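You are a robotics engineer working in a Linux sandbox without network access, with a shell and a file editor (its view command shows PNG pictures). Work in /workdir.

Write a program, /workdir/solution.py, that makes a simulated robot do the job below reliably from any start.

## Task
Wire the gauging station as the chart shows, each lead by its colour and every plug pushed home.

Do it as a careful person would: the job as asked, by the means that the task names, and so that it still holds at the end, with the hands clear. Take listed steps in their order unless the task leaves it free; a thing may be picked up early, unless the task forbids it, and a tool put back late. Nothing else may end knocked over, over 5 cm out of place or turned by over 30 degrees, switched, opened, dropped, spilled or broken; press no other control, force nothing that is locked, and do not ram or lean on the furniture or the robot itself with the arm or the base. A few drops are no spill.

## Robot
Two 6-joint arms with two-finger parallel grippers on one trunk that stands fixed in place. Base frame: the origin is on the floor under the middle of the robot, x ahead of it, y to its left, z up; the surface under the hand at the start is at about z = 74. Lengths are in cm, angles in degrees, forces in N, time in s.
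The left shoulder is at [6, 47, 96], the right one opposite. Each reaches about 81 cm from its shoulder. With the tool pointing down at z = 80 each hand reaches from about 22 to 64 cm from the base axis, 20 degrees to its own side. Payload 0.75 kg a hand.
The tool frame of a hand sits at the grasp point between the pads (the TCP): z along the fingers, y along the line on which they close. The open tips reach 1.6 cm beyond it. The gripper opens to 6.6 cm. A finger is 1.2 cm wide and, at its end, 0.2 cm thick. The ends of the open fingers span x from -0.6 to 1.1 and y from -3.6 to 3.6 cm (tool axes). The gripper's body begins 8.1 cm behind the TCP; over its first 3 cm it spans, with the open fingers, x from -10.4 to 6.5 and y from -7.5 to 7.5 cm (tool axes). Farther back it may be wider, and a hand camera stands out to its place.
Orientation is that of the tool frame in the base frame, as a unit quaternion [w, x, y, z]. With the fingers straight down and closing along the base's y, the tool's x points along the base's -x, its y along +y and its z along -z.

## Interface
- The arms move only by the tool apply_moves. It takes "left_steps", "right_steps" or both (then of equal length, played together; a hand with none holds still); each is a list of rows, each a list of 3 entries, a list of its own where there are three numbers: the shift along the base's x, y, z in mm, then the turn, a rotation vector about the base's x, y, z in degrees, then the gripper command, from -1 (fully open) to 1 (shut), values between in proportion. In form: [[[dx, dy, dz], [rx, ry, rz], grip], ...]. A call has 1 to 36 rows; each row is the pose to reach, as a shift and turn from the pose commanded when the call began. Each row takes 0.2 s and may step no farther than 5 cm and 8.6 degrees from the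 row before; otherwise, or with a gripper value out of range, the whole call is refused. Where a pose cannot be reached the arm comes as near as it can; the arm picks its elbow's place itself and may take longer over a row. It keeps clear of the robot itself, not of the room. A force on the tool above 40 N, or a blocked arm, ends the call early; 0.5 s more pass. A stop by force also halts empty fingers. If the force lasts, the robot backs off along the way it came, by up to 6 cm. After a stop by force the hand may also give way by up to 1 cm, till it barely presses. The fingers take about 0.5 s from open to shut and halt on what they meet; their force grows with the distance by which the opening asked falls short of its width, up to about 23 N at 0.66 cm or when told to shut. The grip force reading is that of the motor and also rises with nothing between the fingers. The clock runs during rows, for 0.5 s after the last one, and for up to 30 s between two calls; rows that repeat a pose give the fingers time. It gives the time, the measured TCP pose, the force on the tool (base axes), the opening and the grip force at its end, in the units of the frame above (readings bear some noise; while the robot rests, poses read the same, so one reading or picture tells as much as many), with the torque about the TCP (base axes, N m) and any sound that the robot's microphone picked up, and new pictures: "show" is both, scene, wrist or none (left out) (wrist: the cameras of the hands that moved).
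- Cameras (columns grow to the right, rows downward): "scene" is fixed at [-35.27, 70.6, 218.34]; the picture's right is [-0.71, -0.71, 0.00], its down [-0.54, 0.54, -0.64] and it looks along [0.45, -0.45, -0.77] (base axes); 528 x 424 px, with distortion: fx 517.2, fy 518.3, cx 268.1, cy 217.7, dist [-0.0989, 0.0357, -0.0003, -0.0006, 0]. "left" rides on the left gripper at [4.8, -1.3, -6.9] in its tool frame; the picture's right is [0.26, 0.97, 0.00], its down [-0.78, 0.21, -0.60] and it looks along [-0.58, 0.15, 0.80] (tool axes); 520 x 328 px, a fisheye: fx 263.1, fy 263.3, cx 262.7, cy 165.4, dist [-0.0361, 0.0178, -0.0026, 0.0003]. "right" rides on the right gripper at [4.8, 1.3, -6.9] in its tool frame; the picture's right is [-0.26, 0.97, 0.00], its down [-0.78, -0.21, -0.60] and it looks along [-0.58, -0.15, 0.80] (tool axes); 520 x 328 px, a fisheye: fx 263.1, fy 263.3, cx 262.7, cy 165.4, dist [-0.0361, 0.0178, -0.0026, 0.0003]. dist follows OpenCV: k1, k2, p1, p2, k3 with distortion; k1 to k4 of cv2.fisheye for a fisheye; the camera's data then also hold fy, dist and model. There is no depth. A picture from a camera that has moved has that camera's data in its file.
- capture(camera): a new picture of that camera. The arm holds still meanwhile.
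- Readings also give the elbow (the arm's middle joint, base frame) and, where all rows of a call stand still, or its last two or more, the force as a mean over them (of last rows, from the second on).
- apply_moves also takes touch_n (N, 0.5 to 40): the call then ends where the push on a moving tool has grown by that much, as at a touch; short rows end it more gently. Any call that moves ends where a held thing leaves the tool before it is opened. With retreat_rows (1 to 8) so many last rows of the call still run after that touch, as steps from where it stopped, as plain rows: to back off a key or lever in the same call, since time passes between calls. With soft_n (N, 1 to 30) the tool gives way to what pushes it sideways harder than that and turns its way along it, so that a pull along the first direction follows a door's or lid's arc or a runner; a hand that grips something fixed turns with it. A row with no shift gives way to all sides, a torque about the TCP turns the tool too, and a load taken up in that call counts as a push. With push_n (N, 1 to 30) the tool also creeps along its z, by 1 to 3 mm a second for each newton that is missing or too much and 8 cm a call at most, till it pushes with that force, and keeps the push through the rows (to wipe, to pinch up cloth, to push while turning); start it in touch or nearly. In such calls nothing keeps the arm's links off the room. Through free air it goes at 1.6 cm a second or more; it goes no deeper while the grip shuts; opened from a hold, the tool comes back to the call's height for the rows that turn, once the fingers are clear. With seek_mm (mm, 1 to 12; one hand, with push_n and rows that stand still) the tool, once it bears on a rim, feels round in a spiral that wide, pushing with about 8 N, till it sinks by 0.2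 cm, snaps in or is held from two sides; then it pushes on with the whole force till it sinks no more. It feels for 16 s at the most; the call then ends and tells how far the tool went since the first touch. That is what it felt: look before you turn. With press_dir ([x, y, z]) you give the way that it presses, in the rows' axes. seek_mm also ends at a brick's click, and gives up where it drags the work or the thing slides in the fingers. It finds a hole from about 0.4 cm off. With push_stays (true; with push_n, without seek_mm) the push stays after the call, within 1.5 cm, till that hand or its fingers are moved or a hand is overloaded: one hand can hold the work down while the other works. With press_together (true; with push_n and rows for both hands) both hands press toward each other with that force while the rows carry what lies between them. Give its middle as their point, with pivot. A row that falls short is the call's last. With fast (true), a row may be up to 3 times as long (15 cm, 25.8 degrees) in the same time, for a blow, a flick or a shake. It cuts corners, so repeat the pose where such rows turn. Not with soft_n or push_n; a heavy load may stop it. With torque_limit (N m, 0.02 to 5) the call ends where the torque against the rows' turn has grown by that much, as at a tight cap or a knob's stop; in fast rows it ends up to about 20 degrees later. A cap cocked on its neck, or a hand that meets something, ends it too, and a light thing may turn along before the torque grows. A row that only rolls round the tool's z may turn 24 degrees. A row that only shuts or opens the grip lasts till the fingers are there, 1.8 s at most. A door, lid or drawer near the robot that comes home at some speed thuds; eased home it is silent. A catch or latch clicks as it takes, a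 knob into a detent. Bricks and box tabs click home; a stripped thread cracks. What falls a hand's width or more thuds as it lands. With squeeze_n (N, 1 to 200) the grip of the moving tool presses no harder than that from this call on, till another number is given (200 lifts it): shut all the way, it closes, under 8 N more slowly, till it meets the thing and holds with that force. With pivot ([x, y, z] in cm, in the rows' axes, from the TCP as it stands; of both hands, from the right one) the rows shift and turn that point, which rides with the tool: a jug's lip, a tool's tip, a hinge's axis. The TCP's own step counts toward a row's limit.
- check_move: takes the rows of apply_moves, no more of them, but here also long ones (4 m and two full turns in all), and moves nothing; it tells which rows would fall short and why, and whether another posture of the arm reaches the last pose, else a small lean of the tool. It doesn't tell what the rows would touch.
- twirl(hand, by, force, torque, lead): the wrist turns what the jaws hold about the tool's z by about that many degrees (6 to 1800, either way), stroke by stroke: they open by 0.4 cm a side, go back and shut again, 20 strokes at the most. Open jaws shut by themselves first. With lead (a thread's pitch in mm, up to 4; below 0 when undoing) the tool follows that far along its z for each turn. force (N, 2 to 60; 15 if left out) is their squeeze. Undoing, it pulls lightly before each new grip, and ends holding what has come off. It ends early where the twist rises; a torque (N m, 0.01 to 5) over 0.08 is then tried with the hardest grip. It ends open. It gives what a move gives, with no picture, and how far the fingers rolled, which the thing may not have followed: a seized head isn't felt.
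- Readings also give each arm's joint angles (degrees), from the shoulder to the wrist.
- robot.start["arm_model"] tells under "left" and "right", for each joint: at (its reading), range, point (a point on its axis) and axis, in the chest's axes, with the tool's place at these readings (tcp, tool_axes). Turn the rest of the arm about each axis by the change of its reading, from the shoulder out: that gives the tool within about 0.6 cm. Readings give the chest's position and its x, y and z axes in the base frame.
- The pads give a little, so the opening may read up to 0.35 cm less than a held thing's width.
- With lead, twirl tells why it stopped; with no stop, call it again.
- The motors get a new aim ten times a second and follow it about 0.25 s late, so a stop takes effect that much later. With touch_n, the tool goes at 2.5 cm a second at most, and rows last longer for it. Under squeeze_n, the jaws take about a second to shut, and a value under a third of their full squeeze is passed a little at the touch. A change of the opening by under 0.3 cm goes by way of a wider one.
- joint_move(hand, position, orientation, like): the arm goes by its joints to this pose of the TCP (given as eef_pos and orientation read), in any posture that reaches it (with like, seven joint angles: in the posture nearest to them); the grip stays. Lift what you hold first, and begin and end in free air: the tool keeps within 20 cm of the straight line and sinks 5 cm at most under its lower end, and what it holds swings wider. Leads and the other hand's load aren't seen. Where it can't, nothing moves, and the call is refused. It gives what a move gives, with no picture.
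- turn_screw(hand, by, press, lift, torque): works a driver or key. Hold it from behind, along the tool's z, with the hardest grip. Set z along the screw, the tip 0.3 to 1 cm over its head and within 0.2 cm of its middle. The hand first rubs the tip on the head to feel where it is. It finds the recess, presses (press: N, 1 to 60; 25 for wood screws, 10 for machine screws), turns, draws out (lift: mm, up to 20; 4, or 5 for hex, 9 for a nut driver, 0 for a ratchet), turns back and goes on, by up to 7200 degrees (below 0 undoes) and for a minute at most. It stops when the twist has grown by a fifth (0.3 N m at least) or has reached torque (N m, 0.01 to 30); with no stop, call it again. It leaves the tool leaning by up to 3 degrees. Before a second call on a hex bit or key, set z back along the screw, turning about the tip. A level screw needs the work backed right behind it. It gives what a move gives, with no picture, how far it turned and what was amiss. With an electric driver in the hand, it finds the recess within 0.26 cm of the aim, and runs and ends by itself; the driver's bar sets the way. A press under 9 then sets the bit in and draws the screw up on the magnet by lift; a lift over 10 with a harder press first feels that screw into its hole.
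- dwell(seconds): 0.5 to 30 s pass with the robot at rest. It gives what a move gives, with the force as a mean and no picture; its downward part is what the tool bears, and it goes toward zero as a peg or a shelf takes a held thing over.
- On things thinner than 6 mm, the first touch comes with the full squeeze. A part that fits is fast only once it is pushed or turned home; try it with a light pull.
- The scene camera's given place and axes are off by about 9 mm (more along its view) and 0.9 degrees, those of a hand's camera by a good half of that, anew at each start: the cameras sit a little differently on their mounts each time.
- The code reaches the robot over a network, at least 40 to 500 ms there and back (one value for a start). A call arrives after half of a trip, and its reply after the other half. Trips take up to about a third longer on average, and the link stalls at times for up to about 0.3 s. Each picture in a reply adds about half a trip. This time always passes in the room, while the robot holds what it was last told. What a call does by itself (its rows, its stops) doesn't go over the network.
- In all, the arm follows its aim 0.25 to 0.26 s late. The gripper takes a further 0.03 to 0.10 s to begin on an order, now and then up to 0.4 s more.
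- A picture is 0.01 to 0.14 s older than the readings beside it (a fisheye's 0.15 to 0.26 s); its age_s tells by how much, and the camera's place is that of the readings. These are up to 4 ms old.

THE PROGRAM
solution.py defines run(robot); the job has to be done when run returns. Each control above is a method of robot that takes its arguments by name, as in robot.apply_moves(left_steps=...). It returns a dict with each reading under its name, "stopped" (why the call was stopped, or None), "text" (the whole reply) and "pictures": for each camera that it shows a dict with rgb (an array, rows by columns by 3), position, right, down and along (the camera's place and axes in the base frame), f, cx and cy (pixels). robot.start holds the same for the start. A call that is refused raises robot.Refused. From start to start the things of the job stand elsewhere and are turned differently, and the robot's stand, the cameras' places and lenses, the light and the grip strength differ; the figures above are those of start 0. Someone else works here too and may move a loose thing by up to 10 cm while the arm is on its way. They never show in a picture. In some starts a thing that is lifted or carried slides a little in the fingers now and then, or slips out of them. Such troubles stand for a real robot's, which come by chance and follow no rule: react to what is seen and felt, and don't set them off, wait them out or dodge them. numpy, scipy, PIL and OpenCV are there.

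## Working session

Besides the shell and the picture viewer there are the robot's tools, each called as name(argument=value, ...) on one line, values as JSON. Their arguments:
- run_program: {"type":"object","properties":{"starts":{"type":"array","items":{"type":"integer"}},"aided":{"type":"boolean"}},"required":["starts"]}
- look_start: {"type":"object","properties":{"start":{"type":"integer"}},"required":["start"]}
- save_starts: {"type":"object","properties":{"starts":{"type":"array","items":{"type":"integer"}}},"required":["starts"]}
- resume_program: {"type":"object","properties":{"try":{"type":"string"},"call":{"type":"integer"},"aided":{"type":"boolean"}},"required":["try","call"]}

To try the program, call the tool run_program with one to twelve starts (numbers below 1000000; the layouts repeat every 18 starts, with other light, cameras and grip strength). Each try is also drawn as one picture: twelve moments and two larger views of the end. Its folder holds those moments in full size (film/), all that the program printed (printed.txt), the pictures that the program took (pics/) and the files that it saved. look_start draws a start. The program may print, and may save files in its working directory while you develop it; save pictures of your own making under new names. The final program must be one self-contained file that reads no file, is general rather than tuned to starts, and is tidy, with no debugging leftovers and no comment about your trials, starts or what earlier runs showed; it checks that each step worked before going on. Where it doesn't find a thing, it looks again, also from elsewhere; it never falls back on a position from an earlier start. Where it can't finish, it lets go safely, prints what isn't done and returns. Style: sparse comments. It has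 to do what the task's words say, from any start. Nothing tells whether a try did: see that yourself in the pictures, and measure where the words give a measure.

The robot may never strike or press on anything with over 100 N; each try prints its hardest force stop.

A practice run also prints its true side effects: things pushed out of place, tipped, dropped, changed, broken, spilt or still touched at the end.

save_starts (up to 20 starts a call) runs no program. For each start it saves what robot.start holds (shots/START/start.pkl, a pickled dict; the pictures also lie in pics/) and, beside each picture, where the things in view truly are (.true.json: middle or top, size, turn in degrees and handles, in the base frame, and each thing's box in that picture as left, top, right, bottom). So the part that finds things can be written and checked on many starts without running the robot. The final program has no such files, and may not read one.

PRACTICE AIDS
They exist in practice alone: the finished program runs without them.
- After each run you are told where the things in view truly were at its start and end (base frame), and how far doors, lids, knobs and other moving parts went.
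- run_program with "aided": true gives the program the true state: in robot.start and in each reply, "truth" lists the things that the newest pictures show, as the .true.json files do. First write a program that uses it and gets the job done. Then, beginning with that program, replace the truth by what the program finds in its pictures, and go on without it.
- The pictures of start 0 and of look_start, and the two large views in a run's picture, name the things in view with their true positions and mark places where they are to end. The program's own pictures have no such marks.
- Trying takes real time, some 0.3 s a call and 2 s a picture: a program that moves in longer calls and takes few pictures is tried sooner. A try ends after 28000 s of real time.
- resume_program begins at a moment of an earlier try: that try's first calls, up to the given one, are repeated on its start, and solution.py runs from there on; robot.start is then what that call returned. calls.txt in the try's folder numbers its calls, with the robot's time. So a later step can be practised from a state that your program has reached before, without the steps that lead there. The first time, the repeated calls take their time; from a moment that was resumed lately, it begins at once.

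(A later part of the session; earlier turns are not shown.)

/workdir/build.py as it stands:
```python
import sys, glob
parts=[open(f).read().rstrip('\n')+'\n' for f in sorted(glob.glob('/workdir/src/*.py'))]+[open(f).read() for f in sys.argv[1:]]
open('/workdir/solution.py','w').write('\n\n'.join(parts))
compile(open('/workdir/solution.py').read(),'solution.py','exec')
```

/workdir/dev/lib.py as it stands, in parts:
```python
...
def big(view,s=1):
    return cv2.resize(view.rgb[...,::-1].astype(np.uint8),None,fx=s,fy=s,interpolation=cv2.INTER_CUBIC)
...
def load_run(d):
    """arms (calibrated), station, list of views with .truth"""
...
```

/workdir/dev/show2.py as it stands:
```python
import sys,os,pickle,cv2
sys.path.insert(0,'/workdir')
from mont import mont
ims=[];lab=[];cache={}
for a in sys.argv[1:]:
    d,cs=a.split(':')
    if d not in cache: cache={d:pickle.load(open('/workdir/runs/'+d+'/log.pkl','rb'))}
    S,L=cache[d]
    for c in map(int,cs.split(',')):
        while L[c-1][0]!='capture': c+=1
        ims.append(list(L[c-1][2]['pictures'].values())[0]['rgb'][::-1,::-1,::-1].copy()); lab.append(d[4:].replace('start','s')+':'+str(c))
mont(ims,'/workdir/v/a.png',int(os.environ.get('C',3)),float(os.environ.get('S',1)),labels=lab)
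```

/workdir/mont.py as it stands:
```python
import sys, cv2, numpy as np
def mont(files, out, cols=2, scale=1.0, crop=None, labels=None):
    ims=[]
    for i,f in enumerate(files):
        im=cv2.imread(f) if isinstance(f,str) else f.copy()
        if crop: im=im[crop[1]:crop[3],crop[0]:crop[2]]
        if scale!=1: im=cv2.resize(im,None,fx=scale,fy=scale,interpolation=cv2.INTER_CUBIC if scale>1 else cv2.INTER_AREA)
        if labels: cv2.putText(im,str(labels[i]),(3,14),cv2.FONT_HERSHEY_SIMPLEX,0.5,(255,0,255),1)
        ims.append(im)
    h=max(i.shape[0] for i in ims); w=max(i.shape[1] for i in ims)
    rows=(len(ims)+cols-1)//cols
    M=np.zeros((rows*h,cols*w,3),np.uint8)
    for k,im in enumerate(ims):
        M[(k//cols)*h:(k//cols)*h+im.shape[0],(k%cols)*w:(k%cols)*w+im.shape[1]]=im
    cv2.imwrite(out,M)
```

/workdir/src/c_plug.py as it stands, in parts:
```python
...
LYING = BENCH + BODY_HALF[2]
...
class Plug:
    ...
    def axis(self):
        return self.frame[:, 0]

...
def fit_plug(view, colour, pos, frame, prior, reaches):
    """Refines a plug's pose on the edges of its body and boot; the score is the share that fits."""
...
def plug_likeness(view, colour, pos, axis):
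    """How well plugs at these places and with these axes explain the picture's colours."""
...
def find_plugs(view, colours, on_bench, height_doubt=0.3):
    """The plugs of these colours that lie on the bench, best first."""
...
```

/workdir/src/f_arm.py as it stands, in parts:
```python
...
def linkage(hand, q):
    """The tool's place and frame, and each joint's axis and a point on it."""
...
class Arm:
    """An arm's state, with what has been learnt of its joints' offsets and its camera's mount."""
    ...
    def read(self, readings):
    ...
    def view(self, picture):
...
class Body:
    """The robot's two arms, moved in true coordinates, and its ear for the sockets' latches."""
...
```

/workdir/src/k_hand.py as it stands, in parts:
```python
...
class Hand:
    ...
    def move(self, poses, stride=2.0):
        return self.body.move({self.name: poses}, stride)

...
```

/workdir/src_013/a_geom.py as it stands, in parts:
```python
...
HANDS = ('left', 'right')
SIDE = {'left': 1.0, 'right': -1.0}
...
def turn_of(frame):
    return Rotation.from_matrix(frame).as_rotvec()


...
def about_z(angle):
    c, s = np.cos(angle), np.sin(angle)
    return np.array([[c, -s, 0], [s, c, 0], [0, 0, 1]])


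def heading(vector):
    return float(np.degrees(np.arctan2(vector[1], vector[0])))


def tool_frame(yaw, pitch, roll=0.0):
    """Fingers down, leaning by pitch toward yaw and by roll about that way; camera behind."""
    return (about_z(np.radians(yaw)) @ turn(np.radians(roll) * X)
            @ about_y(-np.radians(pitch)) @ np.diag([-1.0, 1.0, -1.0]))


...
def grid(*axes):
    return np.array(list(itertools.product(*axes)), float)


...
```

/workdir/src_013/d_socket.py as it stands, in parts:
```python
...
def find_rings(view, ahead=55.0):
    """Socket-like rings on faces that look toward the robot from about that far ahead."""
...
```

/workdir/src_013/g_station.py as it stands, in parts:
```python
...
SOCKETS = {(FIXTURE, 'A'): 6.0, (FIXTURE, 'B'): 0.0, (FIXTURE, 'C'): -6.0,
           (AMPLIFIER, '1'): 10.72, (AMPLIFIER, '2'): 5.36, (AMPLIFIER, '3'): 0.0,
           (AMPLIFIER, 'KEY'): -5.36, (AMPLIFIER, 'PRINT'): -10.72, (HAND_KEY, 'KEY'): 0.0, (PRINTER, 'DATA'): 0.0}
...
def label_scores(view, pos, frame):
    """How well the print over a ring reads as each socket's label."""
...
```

run_program(starts=[0,13,3,7,5,10], aided=true)

```text
start 0: the program ran to its end; ended at 645 s after 333 calls; force stops 0; side effects: none; picture: runs/019_start0/film.png
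truly, at the start (base frame, cm): red lead middle [36.6, 6.6, 74.3]; red plug middle [34.9, 29.0, 74.7], turned -98.0 degrees; red plug middle [38.2, -15.8, 74.7], turned 7.0 degrees; yellow lead middle [41.8, -1.1, 74.5]; yellow plug middle [32.3, 18.8, 74.8], turned 127.0 degrees; yellow plug middle [47.9, -22.6, 74.7], turned -61.0 degrees; blue lead middle [29.8, 7.1, 74.3]; blue plug middle [30.7, 23.5, 74.7], turned 69.0 degrees; blue plug middle [29.0, -9.4, 74.7], turned -77.0 degrees; green lead middle [43.0, -9.5, 74.4]; green plug middle [47.7, 6.1, 74.7], turned -177.0 degrees; green plug middle [34.4, -23.3, 74.8], turned -134.0 degrees; white lead middle [38.4, -17.6, 74.3]; white plug middle [34.3, 2.2, 74.8], turned 111.0 degrees; white plug middle [38.5, -38.0, 74.7], turned 128.0 degrees; wiring chart middle [76.0, -15.7, 92.3], turned -89.0 degrees
truly, at the end (base frame, cm): red lead middle [41.7, 12.8, 75.8]; red plug middle [50.1, 28.5, 78.0], turned -91.0 degrees; red plug middle [50.1, -1.6, 78.0], turned -91.0 degrees; yellow lead middle [42.2, 5.7, 75.8]; yellow plug middle [50.1, 22.5, 77.9], turned -101.0 degrees; yellow plug middle [50.1, -7.0, 78.0], turned -88.0 degrees; blue lead middle [41.5, 9.8, 76.6]; blue plug middle [50.1, 16.5, 78.0], turned -94.0 degrees; blue plug middle [50.1, 3.8, 78.0], turned 94.0 degrees; green lead middle [42.3, -21.2, 76.3]; green plug middle [50.1, -12.4, 78.0], turned 96.0 degrees; green plug middle [50.1, -29.5, 78.0], turned 90.0 degrees; white lead middle [41.1, -30.1, 75.9]; white plug middle [50.1, -17.8, 78.0], turned -116.0 degrees; white plug middle [50.1, -42.5, 78.0], turned 90.0 degrees

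start 13: the program ran to its end; ended at 505 s after 265 calls; force stops 1, the hardest at 40 N; side effects: none; picture: runs/019_start13/film.png
truly, at the start (base frame, cm): red lead middle [43.3, 8.5, 74.3]; red plug middle [44.0, 31.0, 74.7], turned -83.0 degrees; red plug middle [42.7, -13.9, 74.7], turned 97.0 degrees; yellow lead middle [52.2, 4.7, 74.3]; yellow plug middle [51.4, 27.2, 74.7], turned -102.0 degrees; yellow plug middle [53.7, -17.7, 74.7], turned 86.0 degrees; blue lead middle [33.8, -4.2, 74.3]; blue plug middle [33.8, 12.3, 74.7], turned 103.0 degrees; blue plug middle [33.8, -20.6, 74.7], turned -72.0 degrees; green lead middle [49.5, -18.2, 74.4]; green plug middle [43.8, -2.9, 74.8], turned 118.0 degrees; green plug middle [52.2, -34.4, 74.7], turned 142.0 degrees; white lead middle [46.1, -12.5, 74.3]; white plug middle [46.1, 8.0, 74.7], turned -110.0 degrees; white plug middle [46.0, -33.0, 74.7], turned -38.0 degrees
truly, at the end (base frame, cm): red lead middle [46.3, 13.3, 75.9]; red plug middle [55.1, 28.5, 78.0], turned -88.0 degrees; red plug middle [55.1, -1.6, 78.0], turned -89.0 degrees; yellow lead middle [48.7, 5.7, 75.3]; yellow plug middle [55.1, 22.5, 78.0], turned -91.0 degrees; yellow plug middle [55.0, -14.8, 74.9], turned -58.0 degrees; blue lead middle [46.5, 9.8, 76.9]; blue plug middle [55.1, 16.5, 78.0], turned -40.0 degrees; blue plug middle [55.1, 3.8, 78.1], turned 82.0 degrees; green lead middle [47.5, -21.0, 76.1]; green plug middle [55.0, -12.4, 78.0], turned -107.0 degrees; green plug middle [55.1, -29.5, 78.0], turned 86.0 degrees; white lead middle [49.3, -27.1, 75.3]; white plug middle [51.8, -7.0, 74.7], turned -118.0 degrees; white plug middle [55.1, -42.5, 78.1], turned 83.0 degrees
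Not done (no loose plug is left that can be taken): yellow to GAUGE AMPLIFIER 3, white to GAUGE AMPLIFIER PRINT

start 3: the program ran to its end; ended at 717 s after 343 calls; force stops 1, the hardest at 40 N; side effects: none; picture: runs/019_start3/film.png
truly, at the start (base frame, cm): red lead middle [45.0, 2.7, 74.3]; red plug middle [45.9, 25.2, 74.7], turned -78.0 degrees; red plug middle [44.2, -19.7, 74.7], turned 53.0 degrees; yellow lead middle [52.1, 4.2, 74.3]; yellow plug middle [53.0, 26.7, 74.7], turned -146.0 degrees; yellow plug middle [51.2, -18.2, 74.7], turned 48.0 degrees; blue lead middle [34.2, -4.1, 74.3]; blue plug middle [34.9, 12.3, 74.7], turned 100.0 degrees; blue plug middle [33.5, -20.6, 74.7], turned -74.0 degrees; green lead middle [37.4, -20.6, 74.3]; green plug middle [39.8, -4.3, 74.7], turned 96.0 degrees; green plug middle [35.1, -36.9, 74.7], turned -69.0 degrees; white lead middle [48.8, -24.5, 74.3]; white plug middle [45.5, -4.3, 74.7], turned -158.0 degrees; white plug middle [52.0, -44.7, 74.7], turned 52.0 degrees
truly, at the end (base frame, cm): red lead middle [46.3, 8.2, 75.9]; red plug middle [55.1, 23.5, 78.0], turned -90.0 degrees; red plug middle [55.1, -6.6, 78.0], turned -90.0 degrees; yellow lead middle [46.2, 2.3, 75.8]; yellow plug middle [55.1, 17.5, 78.0], turned -118.0 degrees; yellow plug middle [55.1, -12.0, 78.0], turned 107.0 degrees; blue lead middle [46.5, 4.9, 76.6]; blue plug middle [55.1, 11.5, 78.0], turned 104.0 degrees; blue plug middle [55.0, -1.1, 78.0], turned 89.0 degrees; green lead middle [47.2, -26.4, 76.5]; green plug middle [55.1, -17.4, 78.0], turned 100.0 degrees; green plug middle [55.1, -34.5, 78.0], turned 90.0 degrees; white lead middle [46.1, -35.5, 76.4]; white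 plug middle [55.1, -47.5, 78.0], turned 90.0 degrees

start 7: the program ran to its end; ended at 26 s after 18 calls; force stops 0; side effects: none; picture: runs/019_start7/film.png
truly, at the start (base frame, cm): red lead middle [35.8, -2.6, 74.3]; red plug middle [33.4, 19.7, 74.7], turned -84.0 degrees; red plug middle [38.5, -24.9, 74.7], turned -68.0 degrees; yellow lead middle [45.4, -13.2, 74.3]; yellow plug middle [45.6, 9.3, 74.7], turned -144.0 degrees; yellow plug middle [45.2, -35.6, 74.7], turned 49.0 degrees; blue lead middle [32.9, -3.3, 74.3]; blue plug middle [35.6, 13.0, 74.7], turned 87.0 degrees; blue plug middle [30.6, -19.6, 74.7], turned 79.0 degrees; green lead middle [36.2, -18.1, 74.5]; green plug middle [36.4, -1.7, 75.0], turned -1.0 degrees; green plug middle [37.9, -34.5, 74.7], turned 21.0 degrees; white lead middle [42.5, -19.8, 74.3]; white plug middle [43.4, 0.6, 74.7], turned -170.0 degrees; white plug middle [41.5, -40.3, 74.7], turned 40.0 degrees
truly, at the end (base frame, cm): red lead middle [35.8, -2.6, 74.3]; red plug middle [33.4, 19.7, 74.7], turned -84.0 degrees; red plug middle [38.5, -24.9, 74.7], turned -68.0 degrees; yellow lead middle [45.4, -13.2, 74.3]; yellow plug middle [45.6, 9.3, 74.7], turned -144.0 degrees; yellow plug middle [45.2, -35.6, 74.7], turned 49.0 degrees; blue lead middle [32.9, -3.3, 74.3]; blue plug middle [35.6, 13.0, 74.7], turned 87.0 degrees; blue plug middle [30.6, -19.6, 74.7], turned 79.0 degrees; green lead middle [36.2, -18.1, 74.5]; green plug middle [36.4, -1.7, 75.0], turned -1.0 degrees; green plug middle [37.9, -34.5, 74.7], turned 21.0 degrees; white lead middle [42.5, -19.8, 74.3]; white plug middle [43.4, 0.6, 74.7], turned -170.0 degrees; white plug middle [41.5,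 -40.3, 74.7], turned 40.0 degrees
Not done, no lead is plugged in: the boxes were not found

start 5: the program ran to its end; ended at 882 s after 481 calls; force stops 1, the hardest at 44 N; side effects: none; picture: runs/019_start5/film.png
truly, at the start (base frame, cm): red lead middle [36.5, -7.3, 74.3]; red plug middle [32.1, 14.8, 74.7], turned -66.0 degrees; red plug middle [40.9, -29.3, 74.7], turned 121.0 degrees; yellow lead middle [41.7, 3.0, 74.3]; yellow plug middle [41.5, 25.4, 74.7], turned -143.0 degrees; yellow plug middle [42.0, -19.5, 74.7], turned 51.0 degrees; blue lead middle [23.4, -0.3, 74.3]; blue plug middle [24.6, 16.1, 74.7], turned 98.0 degrees; blue plug middle [22.2, -16.8, 74.7], turned -76.0 degrees; green lead middle [31.8, -9.6, 74.3]; green plug middle [30.2, 6.9, 74.7], turned 110.0 degrees; green plug middle [33.4, -25.9, 74.7], turned -55.0 degrees; white lead middle [39.7, -15.8, 74.3]; white plug middle [36.1, 4.4, 74.7], turned -122.0 degrees; white plug middle [43.2, -35.9, 74.7], turned 81.0 degrees
truly, at the end (base frame, cm): red lead middle [41.5, 7.7, 78.1]; red plug middle [44.9, 28.1, 78.1], turned 97.0 degrees; red plug middle [43.4, -13.1, 75.8], turned -117.0 degrees; yellow lead middle [41.2, 3.9, 76.6]; yellow plug middle [44.9, 22.4, 77.9], turned -107.0 degrees; yellow plug middle [45.1, -7.0, 78.0], turned 63.0 degrees; blue lead middle [31.8, 8.9, 75.5]; blue plug middle [45.0, 16.5, 78.0], turned -92.0 degrees; blue plug middle [22.6, -4.2, 74.7], turned 82.0 degrees; green lead middle [41.7, -10.3, 76.8]; green plug middle [45.0, -12.5, 77.8], turned 169.0 degrees; green plug middle [42.5, -15.1, 79.0], turned -177.0 degrees; white lead middle [41.7, -24.6, 77.9]; white plug middle [44.9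, -17.3, 77.9], turned 159.0 degrees; white plug middle [44.9, -42.0, 77.9], turned 86.0 degrees
Not done (no loose plug is left that can be taken): red to GAUGE AMPLIFIER 2, blue to GAUGE AMPLIFIER 1, green to HAND KEY KEY

start 10: the program ran to its end; ended at 613 s after 322 calls; force stops 0; side effects: none; picture: runs/019_start10/film.png
truly, at the start (base frame, cm): red lead middle [40.1, -2.7, 74.3]; red plug middle [34.9, 19.2, 74.7], turned -71.0 degrees; red plug middle [45.1, -24.7, 74.7], turned 97.0 degrees; yellow lead middle [45.9, 9.0, 74.3]; yellow plug middle [45.8, 31.5, 74.7], turned -144.0 degrees; yellow plug middle [45.9, -13.5, 74.7], turned 50.0 degrees; blue lead middle [40.9, 8.3, 74.4]; blue plug middle [41.8, 24.8, 74.7], turned 167.0 degrees; blue plug middle [38.2, -7.9, 74.8], turned -107.0 degrees; green lead middle [34.3, -10.2, 74.3]; green plug middle [33.0, 6.3, 74.7], turned 109.0 degrees; green plug middle [35.6, -26.6, 74.7], turned -56.0 degrees; white lead middle [47.7, -25.1, 74.3]; white plug middle [49.1, -4.7, 74.7], turned -169.0 degrees; white plug middle [46.4, -45.5, 74.7], turned 40.0 degrees
truly, at the end (base frame, cm): red lead middle [41.2, 13.3, 75.9]; red plug middle [50.1, 28.5, 78.0], turned -90.0 degrees; red plug middle [50.1, -1.6, 78.0], turned -91.0 degrees; yellow lead middle [41.1, 7.4, 75.8]; yellow plug middle [50.1, 22.5, 78.0], turned -90.0 degrees; yellow plug middle [50.1, -7.0, 78.0], turned -91.0 degrees; blue lead middle [41.5, 9.7, 76.6]; blue plug middle [50.1, 16.5, 78.0], turned -107.0 degrees; blue plug middle [50.1, 3.8, 78.0], turned 94.0 degrees; green lead middle [42.1, -21.4, 76.9]; green plug middle [50.1, -12.4, 78.0], turned 96.0 degrees; green plug middle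 [50.1, -29.5, 78.0], turned 88.0 degrees; white lead middle [41.3, -30.4, 75.9]; white plug middle [50.1, -17.8, 78.0], turned 96.0 degrees; white plug middle [50.1, -42.5, 78.0], turned 88.0 degrees
```

```bash
cd /workdir && python3 dev/ev.py runs/019_start{0,13,3,5,10}
```

```text
== runs/019_start0 333 calls t 644.90 cpu 25.77 steps 12
18 yB (31,19,128) l24/21 take w1.48^ ASIDE DOWN
35 yB (34,17,98) l24/7
57 y3 (43,-15,-71) r24/7 ok1.0[50.1,88]
78 rA (34,29,98) l24/0 ok0.9[50.1,88]
100 r2 (37,-10,-80) r24/7
121 gKEY (34,-23,-129) r24/-14 ok1.0[50.1,88]
144 gKEY (42,-3,67) r24/0 x(-1.8,-0.8) h(-0.8,0.2,0) NOSEAT ASIDE DOWN
160 gKEY (42,-11,31) r24/-7
181 wDAT (39,-33,-91) r24/0 ok1.0[50.0,87]
202 bC (30,24,83) l28/0
223 wPRI (36,-8,81) r24/7
244 b1 (29,-5,-112) l28/0
262 PRESS y:True,w1.40[50.1,92]
== runs/019_start13 265 calls t 504.60 cpu 39.18 steps 12
18 gKEY (52,-34,-87) r24/14 ok1.0[55.1,88]
39 gKEY (44,-4,74) r24/0
60 yB (51,27,89) l24/-14
81 y3 (53,-15,-66) r12/-28/160 ! takeFAIL w0.20
91 rA (44,31,84) l24/0
112 r2 (41,-9,-88) r24/14
133 bC (34,13,90) l24/0
154 b1 (34,-5,-115) l28/7 ok1.0[55.1,88] o1 o2
181 wDAT (46,-33,-87) r24/0 ok1.1[55.1,88] o1
205 y3 (52,-14,-53) r40/-28/40 x(0.7,4.0) takeFAIL w0.00 o1
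219 y3 (51,-14,-62) r28/28 x(-1.4,-0.2) takeFAIL w0.00 o1
234 y3 (53,-14,-53) r40/-28/40 takeFAIL w0.00 o1 o2 o3 o4 o5 o6
== runs/019_start3 343 calls t 716.90 cpu 31.21 steps 11
 o1
27 y3 (51,-18,-89) r24/21 NOSEAT ASIDE DOWN o1
46 yB (52,25,62) l24/-7
68 y3 (47,-11,-24) r28/7 ! o1
92 rA (46,25,87) l24/0 ok1.0[55.1,88]
114 r2 (43,-14,-81) r24/7 o1
138 gKEY (35,-37,-100) r24/0
160 gKEY (37,-11,100) r28/0 o1
184 bC (35,12,83) l24/0
206 b1 (33,-10,-115) l28/14 o1 o2
233 wDAT (52,-44,-72) r24/14 ok1.1[55.1,88]
254 wPRI (43,-14,68) r24/7 ok1.0[55.1,88]
272 PRESS
== runs/019_start5 481 calls t 882.10 cpu 55.13 steps 27
 o1
21 gKEY (33,-26,-83) r28/0
43 gKEY (27,-6,100) r28/7 o1
67 yB (41,25,90) l24/-7 ok0.9[45.1,88]
89 y3 (41,-15,-71) r26/14/20 x(-1.3,-1.2) NOSEAT ASIDE ! RIP DOWN
104 y3 (37,-5,0) r28/0 h(-0.1,0.1,11) o1
130 wDAT (43,-35,-74) r20/14 ok0.9[45.0,88]
152 wPRI (36,-7,67) r24/14
173 rA (32,15,99) l24/7 NOTSEEN
180 rA (32,15,99) l24/14 NOTSEEN
187 rA (32,15,99) l24/14 NOTSEEN o1
197 bC (24,16,86) l28/14
219 b1 (23,-5,-116) l28/0 REACH  LANDFAIL
227 b1 (23,-5,-116) l28/0 REACH  LANDFAIL
235 b1 (23,-5,-117) l28/0 REACH  LANDFAIL
243 b1 (23,-5,-117) l28/0 REACH  LANDFAIL
251 b1 (23,-5,-117) l28/0 REACH  LANDFAIL
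259 b1 (23,-5,-117) l28/0 REACH  LANDFAIL
267 b1 (23,-5,-116) l28/0 REACH  LANDFAIL
275 b1 (23,-5,-116) l28/0 REACH  LANDFAIL
283 b1 (23,-5,-116) l28/0 REACH  LANDFAIL o1 o2
297 r2 (40,-29,-77) r40/14 POP HELDFAIL NOSEAT ASIDE DOWN
311 PRESS w:True,w1.39[45.0,92] g:True,w1.39[45.0,93] g:False,w0.00[40.8,99] o1 o2
374 r2 (37,-5,67) r24/7 NOTSEEN o1 o2
386 gKEY (42,-16,-77) r12/-28/200 NOTSEEN o1
396 r2 (37,-5,64) r24/7 NOTSEEN o1 o2
408 r2 (32,11,80) l24/0 x(-1.2,2.1) HELDFAIL NOSEAT ASIDE DOWN o1 o2
430 rA (39,1,31) l24/-14 h(0.1,0.4,-8) o1
456 r2 (43,-14,-96) r12/-28/140 NOTSEEN o1 o2 o3 o4 o5 o6
== runs/019_start10 322 calls t 612.90 cpu 23.73 steps 12
18 wDAT (46,-45,-93) r20/14 ok1.0[50.0,88]
39 wPRI (49,-9,67) r20/-28 takeFAIL w0.00
49 wPRI (49,-9,67) r20/-28 NOSEAT ASIDE DOWN
64 wPRI (42,-17,22) r24/-14
85 y3 (45,-14,-94) r20/14
106 yB (46,30,70) l28/-7
127 bC (42,25,83) l28/0
148 b1 (37,-9,-86) l28/7
169 rA (35,19,102) l28/7
191 r2 (39,-9,-78) r24/14
212 gKEY (35,-26,-86) r28/0 ok1.0[50.1,88]
233 gKEY (31,-6,105) r28/0
251 PRESS
```

View /workdir/runs/019_start5/film.png

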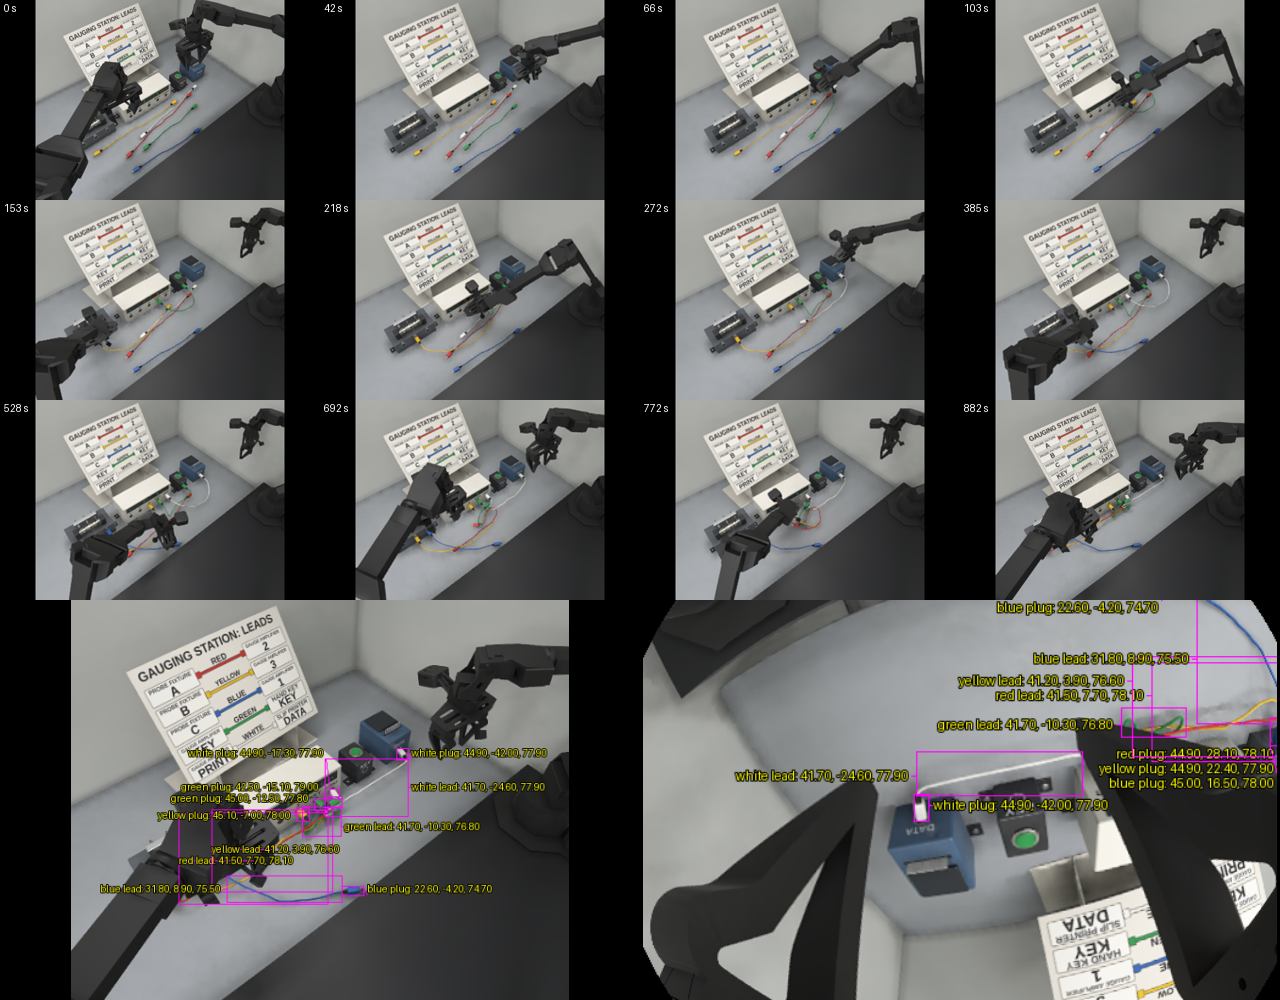

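```bash
cd /workdir && cat dev/c5.py; grep -n -B12 -A3 "rip" runs/019_start5/events.txt | cut -c1-200; grep -A7 "^ 27 STEP" runs/019_start3/events.txt | cut -c1-200;  grep -B3 -A6 "STOP" runs/019_start3/events.txt | cut -c1-200; grep -B4 "NO SEAT" runs/019_start10/events.txt runs/019_start0/events.txt | cut -c18-200; python3 - <<'EOF'
import pickle,re
S,L=pickle.load(open('runs/019_start5/log.pkl','rb'))
for k,(n,kw,r) in enumerate(L):
    if 'rip' in ' '.join(re.findall(r'^heard.*',r['text'],re.M)) or ('out of reach' in r['text'] and k<235):
        print(k+1,[l for l in r['text'].split('\n') if not re.match(r'(left|right|chest)',l) or 'eef' in l or 'force' in l])
EOF
```

```text
import pickle,sys,re
for a in sys.argv[1:]:
    d,cs=a.split(':'); S,L=pickle.load(open('runs/'+d+'/log.pkl','rb'))
    for c in map(int,cs.split(',')):
        n,kw,r=L[c-1]; print(c,{k:len(v) if 'steps' in k else v for k,v in kw.items()},r['t'],r['stopped'])
        for h in('left','right'): print('  ',h,r[h+'_eef_pos'],r[h+'_joint angles'],r[h+'_wrist_force'])
        print('  ',[l[:300] for l in r['text'].split('\n') if not re.match(r'(left|right)_|t:|chest|(left|right) joints allow|truth|\w+ (plug|lead)',l)][:4])
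39- 84 heard snap
40- 84  push 12 [ 0.91  0.05 -0.07] ([45.1, 22.5, 78.0], 88)
41- 84  pushed ok [ 0.91  0.05 -0.07] ([45.1, 22.5, 78.0], 88)
42- 89  overview 0 r2.8 b2.6 w2.0 r2.7 y2.6 r2.3 b2.1 w1.8
43- 89 STEP yellow 3 [ 40.94 -14.88  74.8 ] -71 m2.6 right 26 14 20 try 0
44- 91  hover [ 0.29 -0.17 -0.18] -2 0.89 2.46
45- 93  land ok [-0.08  0.06  0.28] cross [-1.33 -1.17]
46- 95  take ok w 1.41 tip 0.35
47- 97  held ok [ 0.24 -0.08 -0.4 ] [-2. -3.  0.] 0.81
48- 97  ring NO SEAT
49- 97  ASIDE
50- 98 STOP stopped in row 8 (right hand): the force on the tool passed its limit at 44 N (the readings are from after the
51: 98 heard rip
52- 99  DOWN [35.5  -5.77 77.3 ]
53-104  overview 0 r2.6 b2.5 w2.3 r2.8 y2.6 r2.4 b2.0 w1.8 w1.7 w1.7
54-104 STEP yellow 3 [36.62 -5.33 74.49] 0 m2.6 right 28 0 0 try 1
 27 STEP yellow 3 [ 50.94 -18.15  74.61] -89 m2.6 right 24 21 0 try 0
 30  hover [ 0.14 -0.2  -0.06] -3 0.95 2.80
 32  land ok [-0.03 -0.01  0.08] cross None
 34  take ok w 1.39 tip 0.35
 36  held ok [ 0.09 -0.05 -0.31] [-2. -1. -1.] 0.84
 36  ring NO SEAT
 36  ASIDE
 38  DOWN [ 46.44 -10.62  76.9 ]
 82  enter ok [0.33 0.02 0.01] [0. 0.]
 83 heard snap
 83  push 6 [0.94 0.03 0.02] ([55.1, -12.0, 78.0], 89)
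 84 STOP stopped in row 7 (right hand): the force on the tool passed its limit at 40 N (the readings are from after the
 84  push 12 [ 0.97  0.04 -0.01] ([55.1, -12.0, 78.0], 90)
 84  pushed ok [ 0.97  0.04 -0.01] ([55.1, -12.0, 78.0], 90)
 89  overview 0 r2.8 g2.7 b2.7 b2.5 w1.7 r2.8 g2.7 g2.6 b2.5 w1.9 b1.9
 92  overview 1 r2.8 b2.6 g2.4 r2.3 w1.6 g2.8 g2.3 w2.2 r2.0 b1.6
 92 STEP red A [45.61 25.27 74.66] 87 m2.8 left 24 0 0 try 0
 95  hover [-0.01  0.19 -0.  ] 1 0.99 2.76
events.txt- 51  hover [ 0.1   0.12 -0.07] -2 0.92 2.23
events.txt- 53  land ok [ 0.07 -0.03 -0.04] cross None
events.txt- 55  take ok w 1.40 tip 0.35
events.txt- 57  held ok [ 0.19  0.07 -0.23] [ 3. -2.  0.] 0.78
events.txt: 57  ring NO SEAT

vents.txt-146  hover [0.17 0.15 0.02] 1 0.78 2.16
vents.txt-149  land ok [-0.21 -0.04 -0.26] cross [-1.78 -0.77]
vents.txt-151  take ok w 1.40 tip 0.35
vents.txt-153  held ok [-0.76 -0.04  0.21] [0. 0. 0.] 0.84
vents.txt:153  ring NO SEAT
98 ['t: 184.3', 'left_eef_pos: [30.74, 50.42, 100.47]', 'left_wrist_force: [-1.9, -1.8, -2.0]', 'left_gripper_force: 0.0', 'right_eef_pos: [35.66, -5.75, 80.15]', 'right_wrist_force: [-2.3, -4.5, -3.5]', 'right_gripper_force: 32.8', 'heard: rip', 'stops so far: 1, the hardest at 44 N', 'stopped in row 8 (right hand): the force on the tool passed its limit at 44 N (the readings are from after the stop); the commanded pose is now the measured one']
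223 ['t: 413.2', 'left_eef_pos: [22.77, -4.99, 76.56]', 'left_wrist_force: [-2.6, 5.7, 4.6]', 'left_gripper_force: 0.0', 'right_eef_pos: [29.73, -50.55, 100.15]', 'right_wrist_force: [-4.5, 1.3, -4.4]', 'right_gripper_force: 0.0', 'stops so far: 1, the hardest at 44 N']
231 ['t: 428.1', 'left_eef_pos: [22.74, -4.75, 76.28]', 'left_wrist_force: [-3.5, 9.5, 5.0]', 'left_gripper_force: 0.0', 'right_eef_pos: [29.81, -50.28, 100.34]', 'right_wrist_force: [-5.7, 1.8, -4.7]', 'right_gripper_force: 0.0', 'stops so far: 1, the hardest at 44 N']
```

```bash
cd /workdir && S=1 C=3 python3 dev/show2.py 019_start5:91,96,175 019_start7:2,3,5
```

```text
(no output)
```

View /workdir/v/a.png

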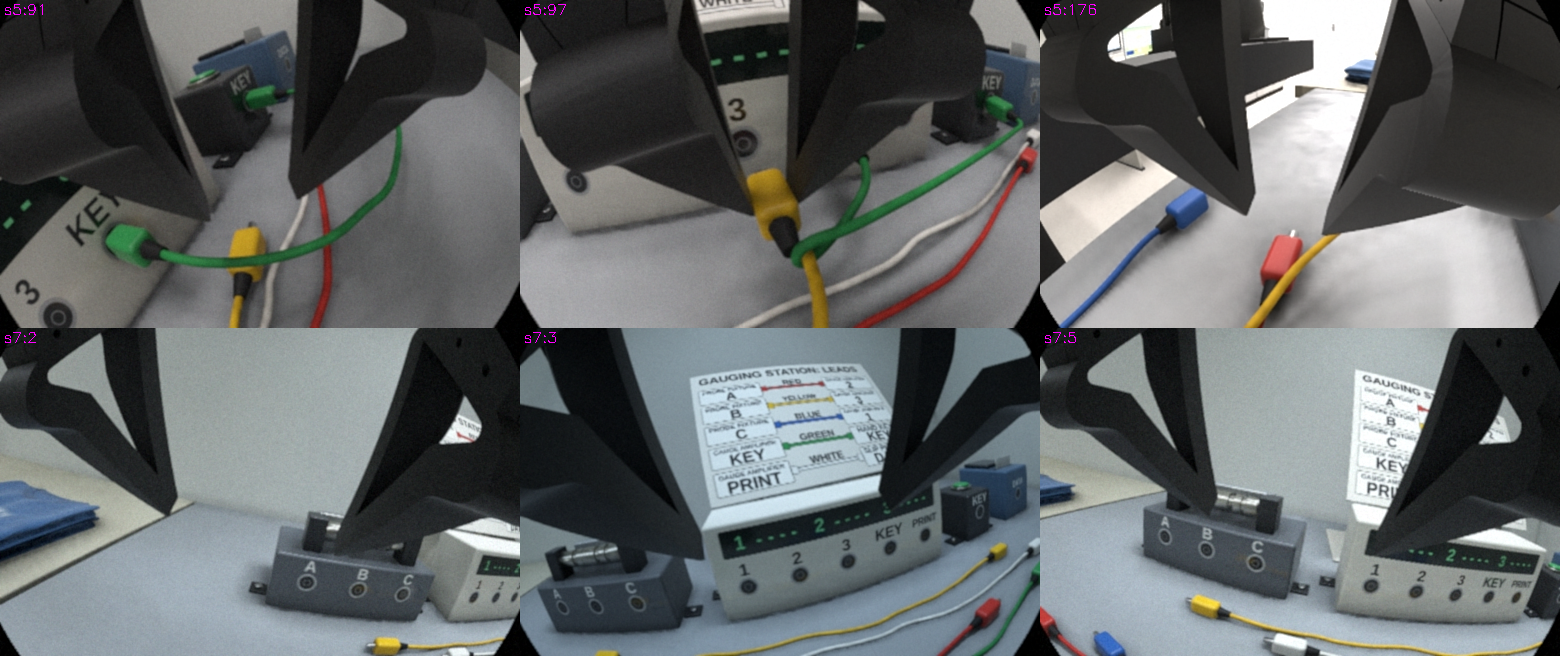

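```bash
cd /workdir && cat > dev/d1.py <<'EOF'
from lib import *
S,L=pickle.load(open(sys.argv[1]+'/log.pkl','rb'))
arms={h:Arm(h,S) for h in HANDS}; ims=[]
for k,(n,kw,r) in enumerate(L[:19]):
    if n=='capture':
        h=kw['camera']; v=arms[h].view(r['pictures'][h]); out=[]
        for pos,sc in find_rings(v):
            s=label_scores(v,pos,np.eye(3)); o=np.argsort(-s)
            out.append('%s:%.2f/%.2f(%.0f,%.0f)'%(list(SOCKETS)[o[0]][1],s[o[0]],s[o[1]],pos[0],pos[1]))
        print(k+1,h[0],len(arms[h].mount_fits),' '.join(out))
        if h=='right': ims.append(big(v)[::-1,::-1].copy())
    else:
        for a in arms.values(): a.read(r)
mont(ims,'v/a.png',3,1)
EOF
python3 dev/d1.py runs/019_start7; python3 - <<'EOF'
import pickle,re
S,L=pickle.load(open('runs/019_start5/log.pkl','rb'))
print([l for l in L[222][2]['text'].split('\n') if 'reach' in l])
EOF
```

```text
2 l 1 1:0.61/0.56(53,-5) A:0.79/0.48(53,19) B:0.78/0.69(54,13) C:0.83/0.58(55,6)
3 r 1 PRINT:0.35/0.22(46,8) PRINT:0.76/0.21(50,-29) 1:0.84/0.59(51,-8) KEY:0.86/0.38(50,-23) 3:0.87/0.67(51,-18) 2:0.87/0.65(51,-13) B:0.23/0.22(60,19) B:0.71/0.56(55,13) C:0.84/0.57(54,6) 2:0.28/0.28(70,-1) 3:0.18/0.17(56,20) A:0.33/0.30(75,-23) DATA:0.34/0.34(55,-47) DATA:0.28/0.24(70,-17)
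5 l 1 1:0.80/0.62(51,-5) KEY:0.79/0.40(52,-21) 3:0.85/0.64(52,-16) 2:0.88/0.66(52,-11) A:0.00/-0.00(52,-27) C:0.87/0.59(53,8) B:0.74/0.63(53,14) A:0.72/0.39(53,21) DATA:0.28/0.26(71,-19) PRINT:0.27/0.17(59,-20) PRINT:0.26/0.23(70,-37)
6 r 2 PRINT:0.90/0.20(52,-29) KEY:0.89/0.40(52,-24) 2:0.83/0.63(52,-13) 3:0.85/0.69(52,-19) 1:0.73/0.63(53,-8) KEY:0.70/0.43(53,-42) DATA:0.51/0.38(53,-56) DATA:0.27/0.23(75,-23)
8 l 2 A:0.79/0.49(54,18) B:0.74/0.62(55,11) A:0.00/0.00(56,4) PRINT:0.26/0.25(70,20)
9 r 3 1:0.80/0.63(52,-8) KEY:0.85/0.40(51,-24) PRINT:0.90/0.21(51,-29) 3:0.83/0.70(52,-19) 2:0.86/0.64(52,-13) KEY:0.47/0.40(53,-43) 2:0.31/0.25(56,8) DATA:0.35/0.28(53,-58) DATA:0.28/0.23(74,-17) DATA:0.27/0.21(73,-34)
11 l 3 1:0.81/0.62(52,-5) 2:0.79/0.60(53,-11) A:0.80/0.44(53,20) B:0.82/0.64(53,14) C:0.88/0.62(53,7) B:0.33/0.33(64,-1)
12 r 4 PRINT:0.89/0.18(52,-29) KEY:0.87/0.40(52,-24) 3:0.83/0.71(53,-18) KEY:0.81/0.47(52,-41) DATA:0.60/0.33(52,-55) DATA:0.27/0.23(71,-21) DATA:0.28/0.21(70,-23)
14 l 4 1:0.75/0.59(52,-5) 2:0.75/0.63(52,-10) A:0.73/0.48(54,20) A:0.14/0.04(54,13) 3:0.52/0.44(52,-15) C:0.55/0.31(55,7) PRINT:0.29/0.15(60,-17)
15 r 5 KEY:0.83/0.40(50,-24) A:0.00/0.00(51,-8) PRINT:0.76/0.18(50,-29) 2:0.87/0.65(51,-14) 3:0.82/0.71(50,-19) C:0.72/0.44(57,7) B:0.54/0.47(58,15) DATA:0.41/0.33(55,-45) A:0.46/0.42(59,23) DATA:0.24/0.20(69,-28)
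17 l 5 1:0.84/0.58(51,-5) A:0.00/0.00(52,-10) PRINT:0.70/0.20(52,-26) 3:0.78/0.64(51,-15) KEY:0.77/0.36(52,-21) C:0.81/0.55(54,8) A:0.00/0.00(54,15) A:0.00/0.00(54,22) 1:0.36/0.31(68,-1) A:0.00/0.00(60,-19) PRINT:0.24/0.21(73,20) PRINT:0.29/0.26(74,-35)
18 r 5 A:0.00/0.00(51,-30) KEY:0.84/0.39(52,-24) 3:0.75/0.67(51,-19) 2:0.79/0.64(52,-13) A:-0.00/0.00(54,-56) 1:0.70/0.61(52,-8) KEY:0.60/0.39(54,-42) KEY:0.25/0.24(63,-49) 1:0.39/0.31(67,-52) PRINT:0.28/0.16(59,-15)
["left hand out of reach, approached as far as the arm can: row 3 (row 3: the arm would meet the robot's body; short by 0.6 cm and 0.0 degrees)"]
```

View /workdir/v/a.png

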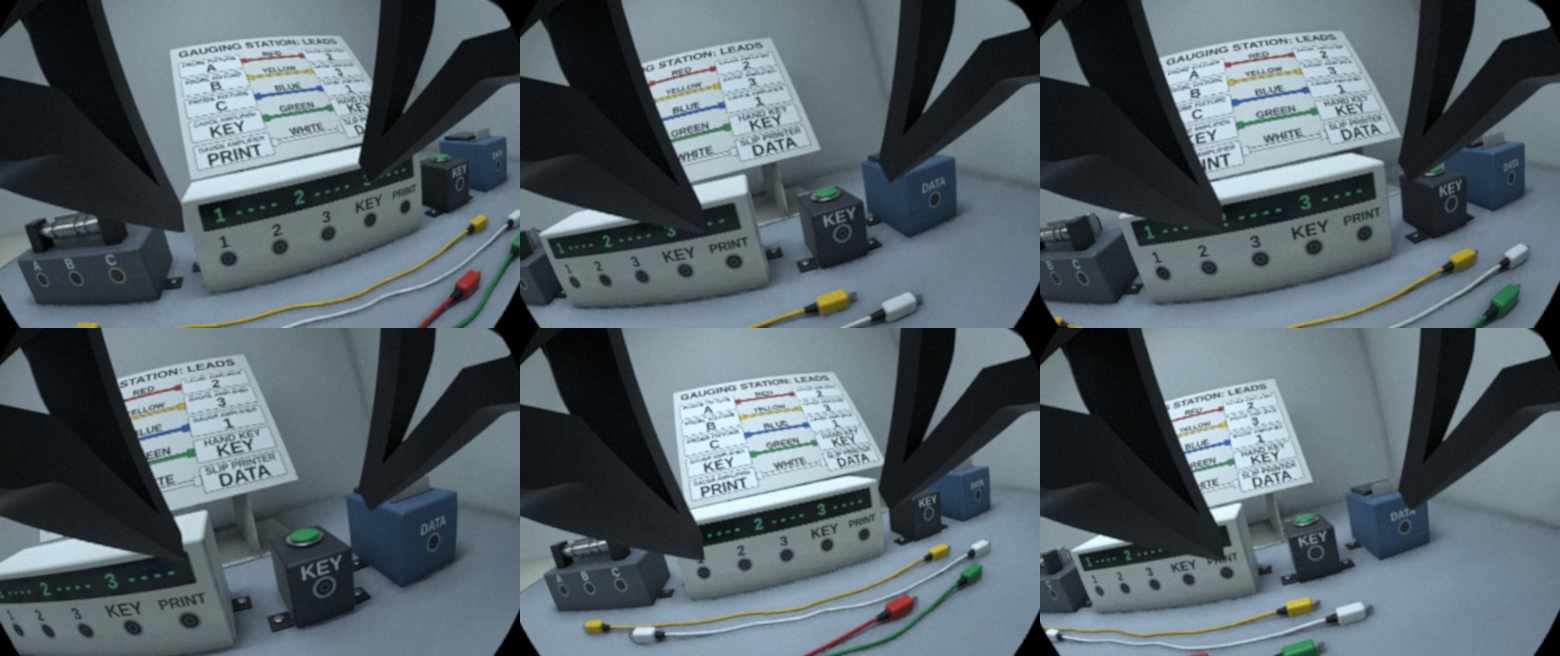

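```bash
cd /workdir && cat > dev/exp12.py <<'EOF'
import pickle
def run(robot):
    body = Body(robot); R = []
    body.move({h: [(np.array([34, 40 * SIDE[h], 100.]), tool_frame(0, 10))] for h in HANDS})
    for h in HANDS:
        arm = body.arms[h]; o = HANDS[h == 'left']
        body.move({h: [(np.array([34, 15 * SIDE[h], 92.]), tool_frame(0, 20))], o: [(np.array([30, 50 * SIDE[o], 100.]), tool_frame(-30 * SIDE[o], 10))]})
        p0, f0 = linkage(h, arm.aim)[:2]
        for y in (-10, 0, 10, 20, 30, 42):
            for yaw in (0, 60, -60, 90, -90, 120, -120):
                for pitch, roll in ((28, 0), (12, 0), (28, 20 * np.sign(yaw))):
                    if h == 'right' and (pitch, roll) != (28, 0): continue
                    f = tool_frame(yaw * SIDE[h], pitch, roll * SIDE[h]); xs = np.arange(36, 9, -1.0)
                    rows = [[(10 * (np.array([x, y * SIDE[h], 75.4]) - p0)).tolist(), np.degrees(turn_of(f @ f0.T)).tolist(), 0.2] for x in xs]
                    t = robot.check_move(**{h + '_steps': rows})['text']
                    R.append((h, y * SIDE[h], yaw * SIDE[h], pitch, roll * SIDE[h], t))
    pickle.dump(R, open('R.pkl', 'wb')); print(R[0][-1][:600])
EOF
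python3 build.py dev/exp12.py; cat > dev/d2.py <<'EOF'
from lib import *
arms,st,V=load_run('runs/019_start5')
for c in (176,183,190):
    v=next(v for v in V if v.call>=c-1)
    spot=np.array([32.1,14.9,LYING])
    trials = grid(np.radians(np.arange(0, 360, 12)), np.arange(-0.9, 1, 0.3), np.arange(-0.9, 1, 0.3))
    axes = np.c_[np.cos(trials[:, 0]), np.sin(trials[:, 0]), np.zeros(len(trials))]
    places = spot + np.c_[trials[:, 1:], np.zeros(len(trials))]
    l=plug_likeness(v,'red',places,axes); b=l.argmax(); print(v.call,l[b],places[b],np.degrees(trials[b,0]))
    pos, frame = places[b], about_z(trials[b, 0]); reach = np.clip(90 / np.linalg.norm(pos - v.pos), 2, 7)
    p=fit_plug(v,'red',pos,frame,(pos, frame, (1, 1, .3, 0.12, 0.06, 0.4)),(reach, 0.7 * reach, 2, 1.5, 1.5)); print(p.score,p.pos,heading(p.axis),plug_likeness(v,'red',p.pos[None],p.axis[None]))
    print([(p.pos,p.merit) for p in find_plugs(v,['red'],st.on_bench)])
EOF
python3 dev/d2.py
```

```text
176 1.3732702 [31.5  14.9  74.75] 119.99999999999999
0.3872591555118561 [31.86 14.31 75.49] 107.34076662257318 [1.03]
[]
183 1.3615811 [31.5  14.9  74.75] 119.99999999999999
0.35467928647994995 [32.04 14.2  75.5 ] 108.5475719635801 [1.23]
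[]
190 1.3811985 [31.5  14.9  74.75] 119.99999999999999
0.37466931343078613 [31.94 14.35 75.39] 107.9083228490514 [1.25]
[]
```

run_program(starts=[5], aided=true)

```text
start 5: the program ran to its end; ended at 21 s after 177 calls; force stops 0; side effects: none; picture: runs/020_start5/film.png
truly, at the start (base frame, cm): red lead middle [36.5, -7.3, 74.3]; red plug middle [32.1, 14.8, 74.7], turned -66.0 degrees; red plug middle [40.9, -29.3, 74.7], turned 121.0 degrees; yellow lead middle [41.7, 3.0, 74.3]; yellow plug middle [41.5, 25.4, 74.7], turned -143.0 degrees; yellow plug middle [42.0, -19.5, 74.7], turned 51.0 degrees; blue lead middle [23.4, -0.3, 74.3]; blue plug middle [24.6, 16.1, 74.7], turned 98.0 degrees; blue plug middle [22.2, -16.8, 74.7], turned -76.0 degrees; green lead middle [31.8, -9.6, 74.3]; green plug middle [30.2, 6.9, 74.7], turned 110.0 degrees; green plug middle [33.4, -25.9, 74.7], turned -55.0 degrees; white lead middle [39.7, -15.8, 74.3]; white plug middle [36.1, 4.4, 74.7], turned -122.0 degrees; white plug middle [43.2, -35.9, 74.7], turned 81.0 degrees
truly, at the end (base frame, cm): red lead middle [36.5, -7.3, 74.3]; red plug middle [32.1, 14.8, 74.7], turned -66.0 degrees; red plug middle [40.9, -29.3, 74.7], turned 121.0 degrees; yellow lead middle [41.7, 3.0, 74.3]; yellow plug middle [41.5, 25.4, 74.7], turned -143.0 degrees; yellow plug middle [42.0, -19.5, 74.7], turned 51.0 degrees; blue lead middle [23.4, -0.3, 74.3]; blue plug middle [24.6, 16.1, 74.7], turned 98.0 degrees; blue plug middle [22.2, -16.8, 74.7], turned -76.0 degrees; green lead middle [31.8, -9.6, 74.3]; green plug middle [30.2, 6.9, 74.7], turned 110.0 degrees; green plug middle [33.4, -25.9, 74.7], turned -55.0 degrees; white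 lead middle [39.7, -15.8, 74.3]; white plug middle [36.1, 4.4, 74.7], turned -122.0 degrees; white plug middle [43.2, -35.9, 74.7], turned 81.0 degrees; folded blue work shirt middle [42.0, 76.3, 76.9], turned -89.0 degrees
left hand would fall short: row 1, 2, 3, 10, 11, 12, 13, 14, 15, 16, 17, 18, 19, 20, 21, 22, 23, 24, 25, 26, 27 (row 1: joint 2 at its end (1 is at the shoulder); short by 1.4 cm and 0.0 degrees; no clear posture reaches the last pose from here)
```

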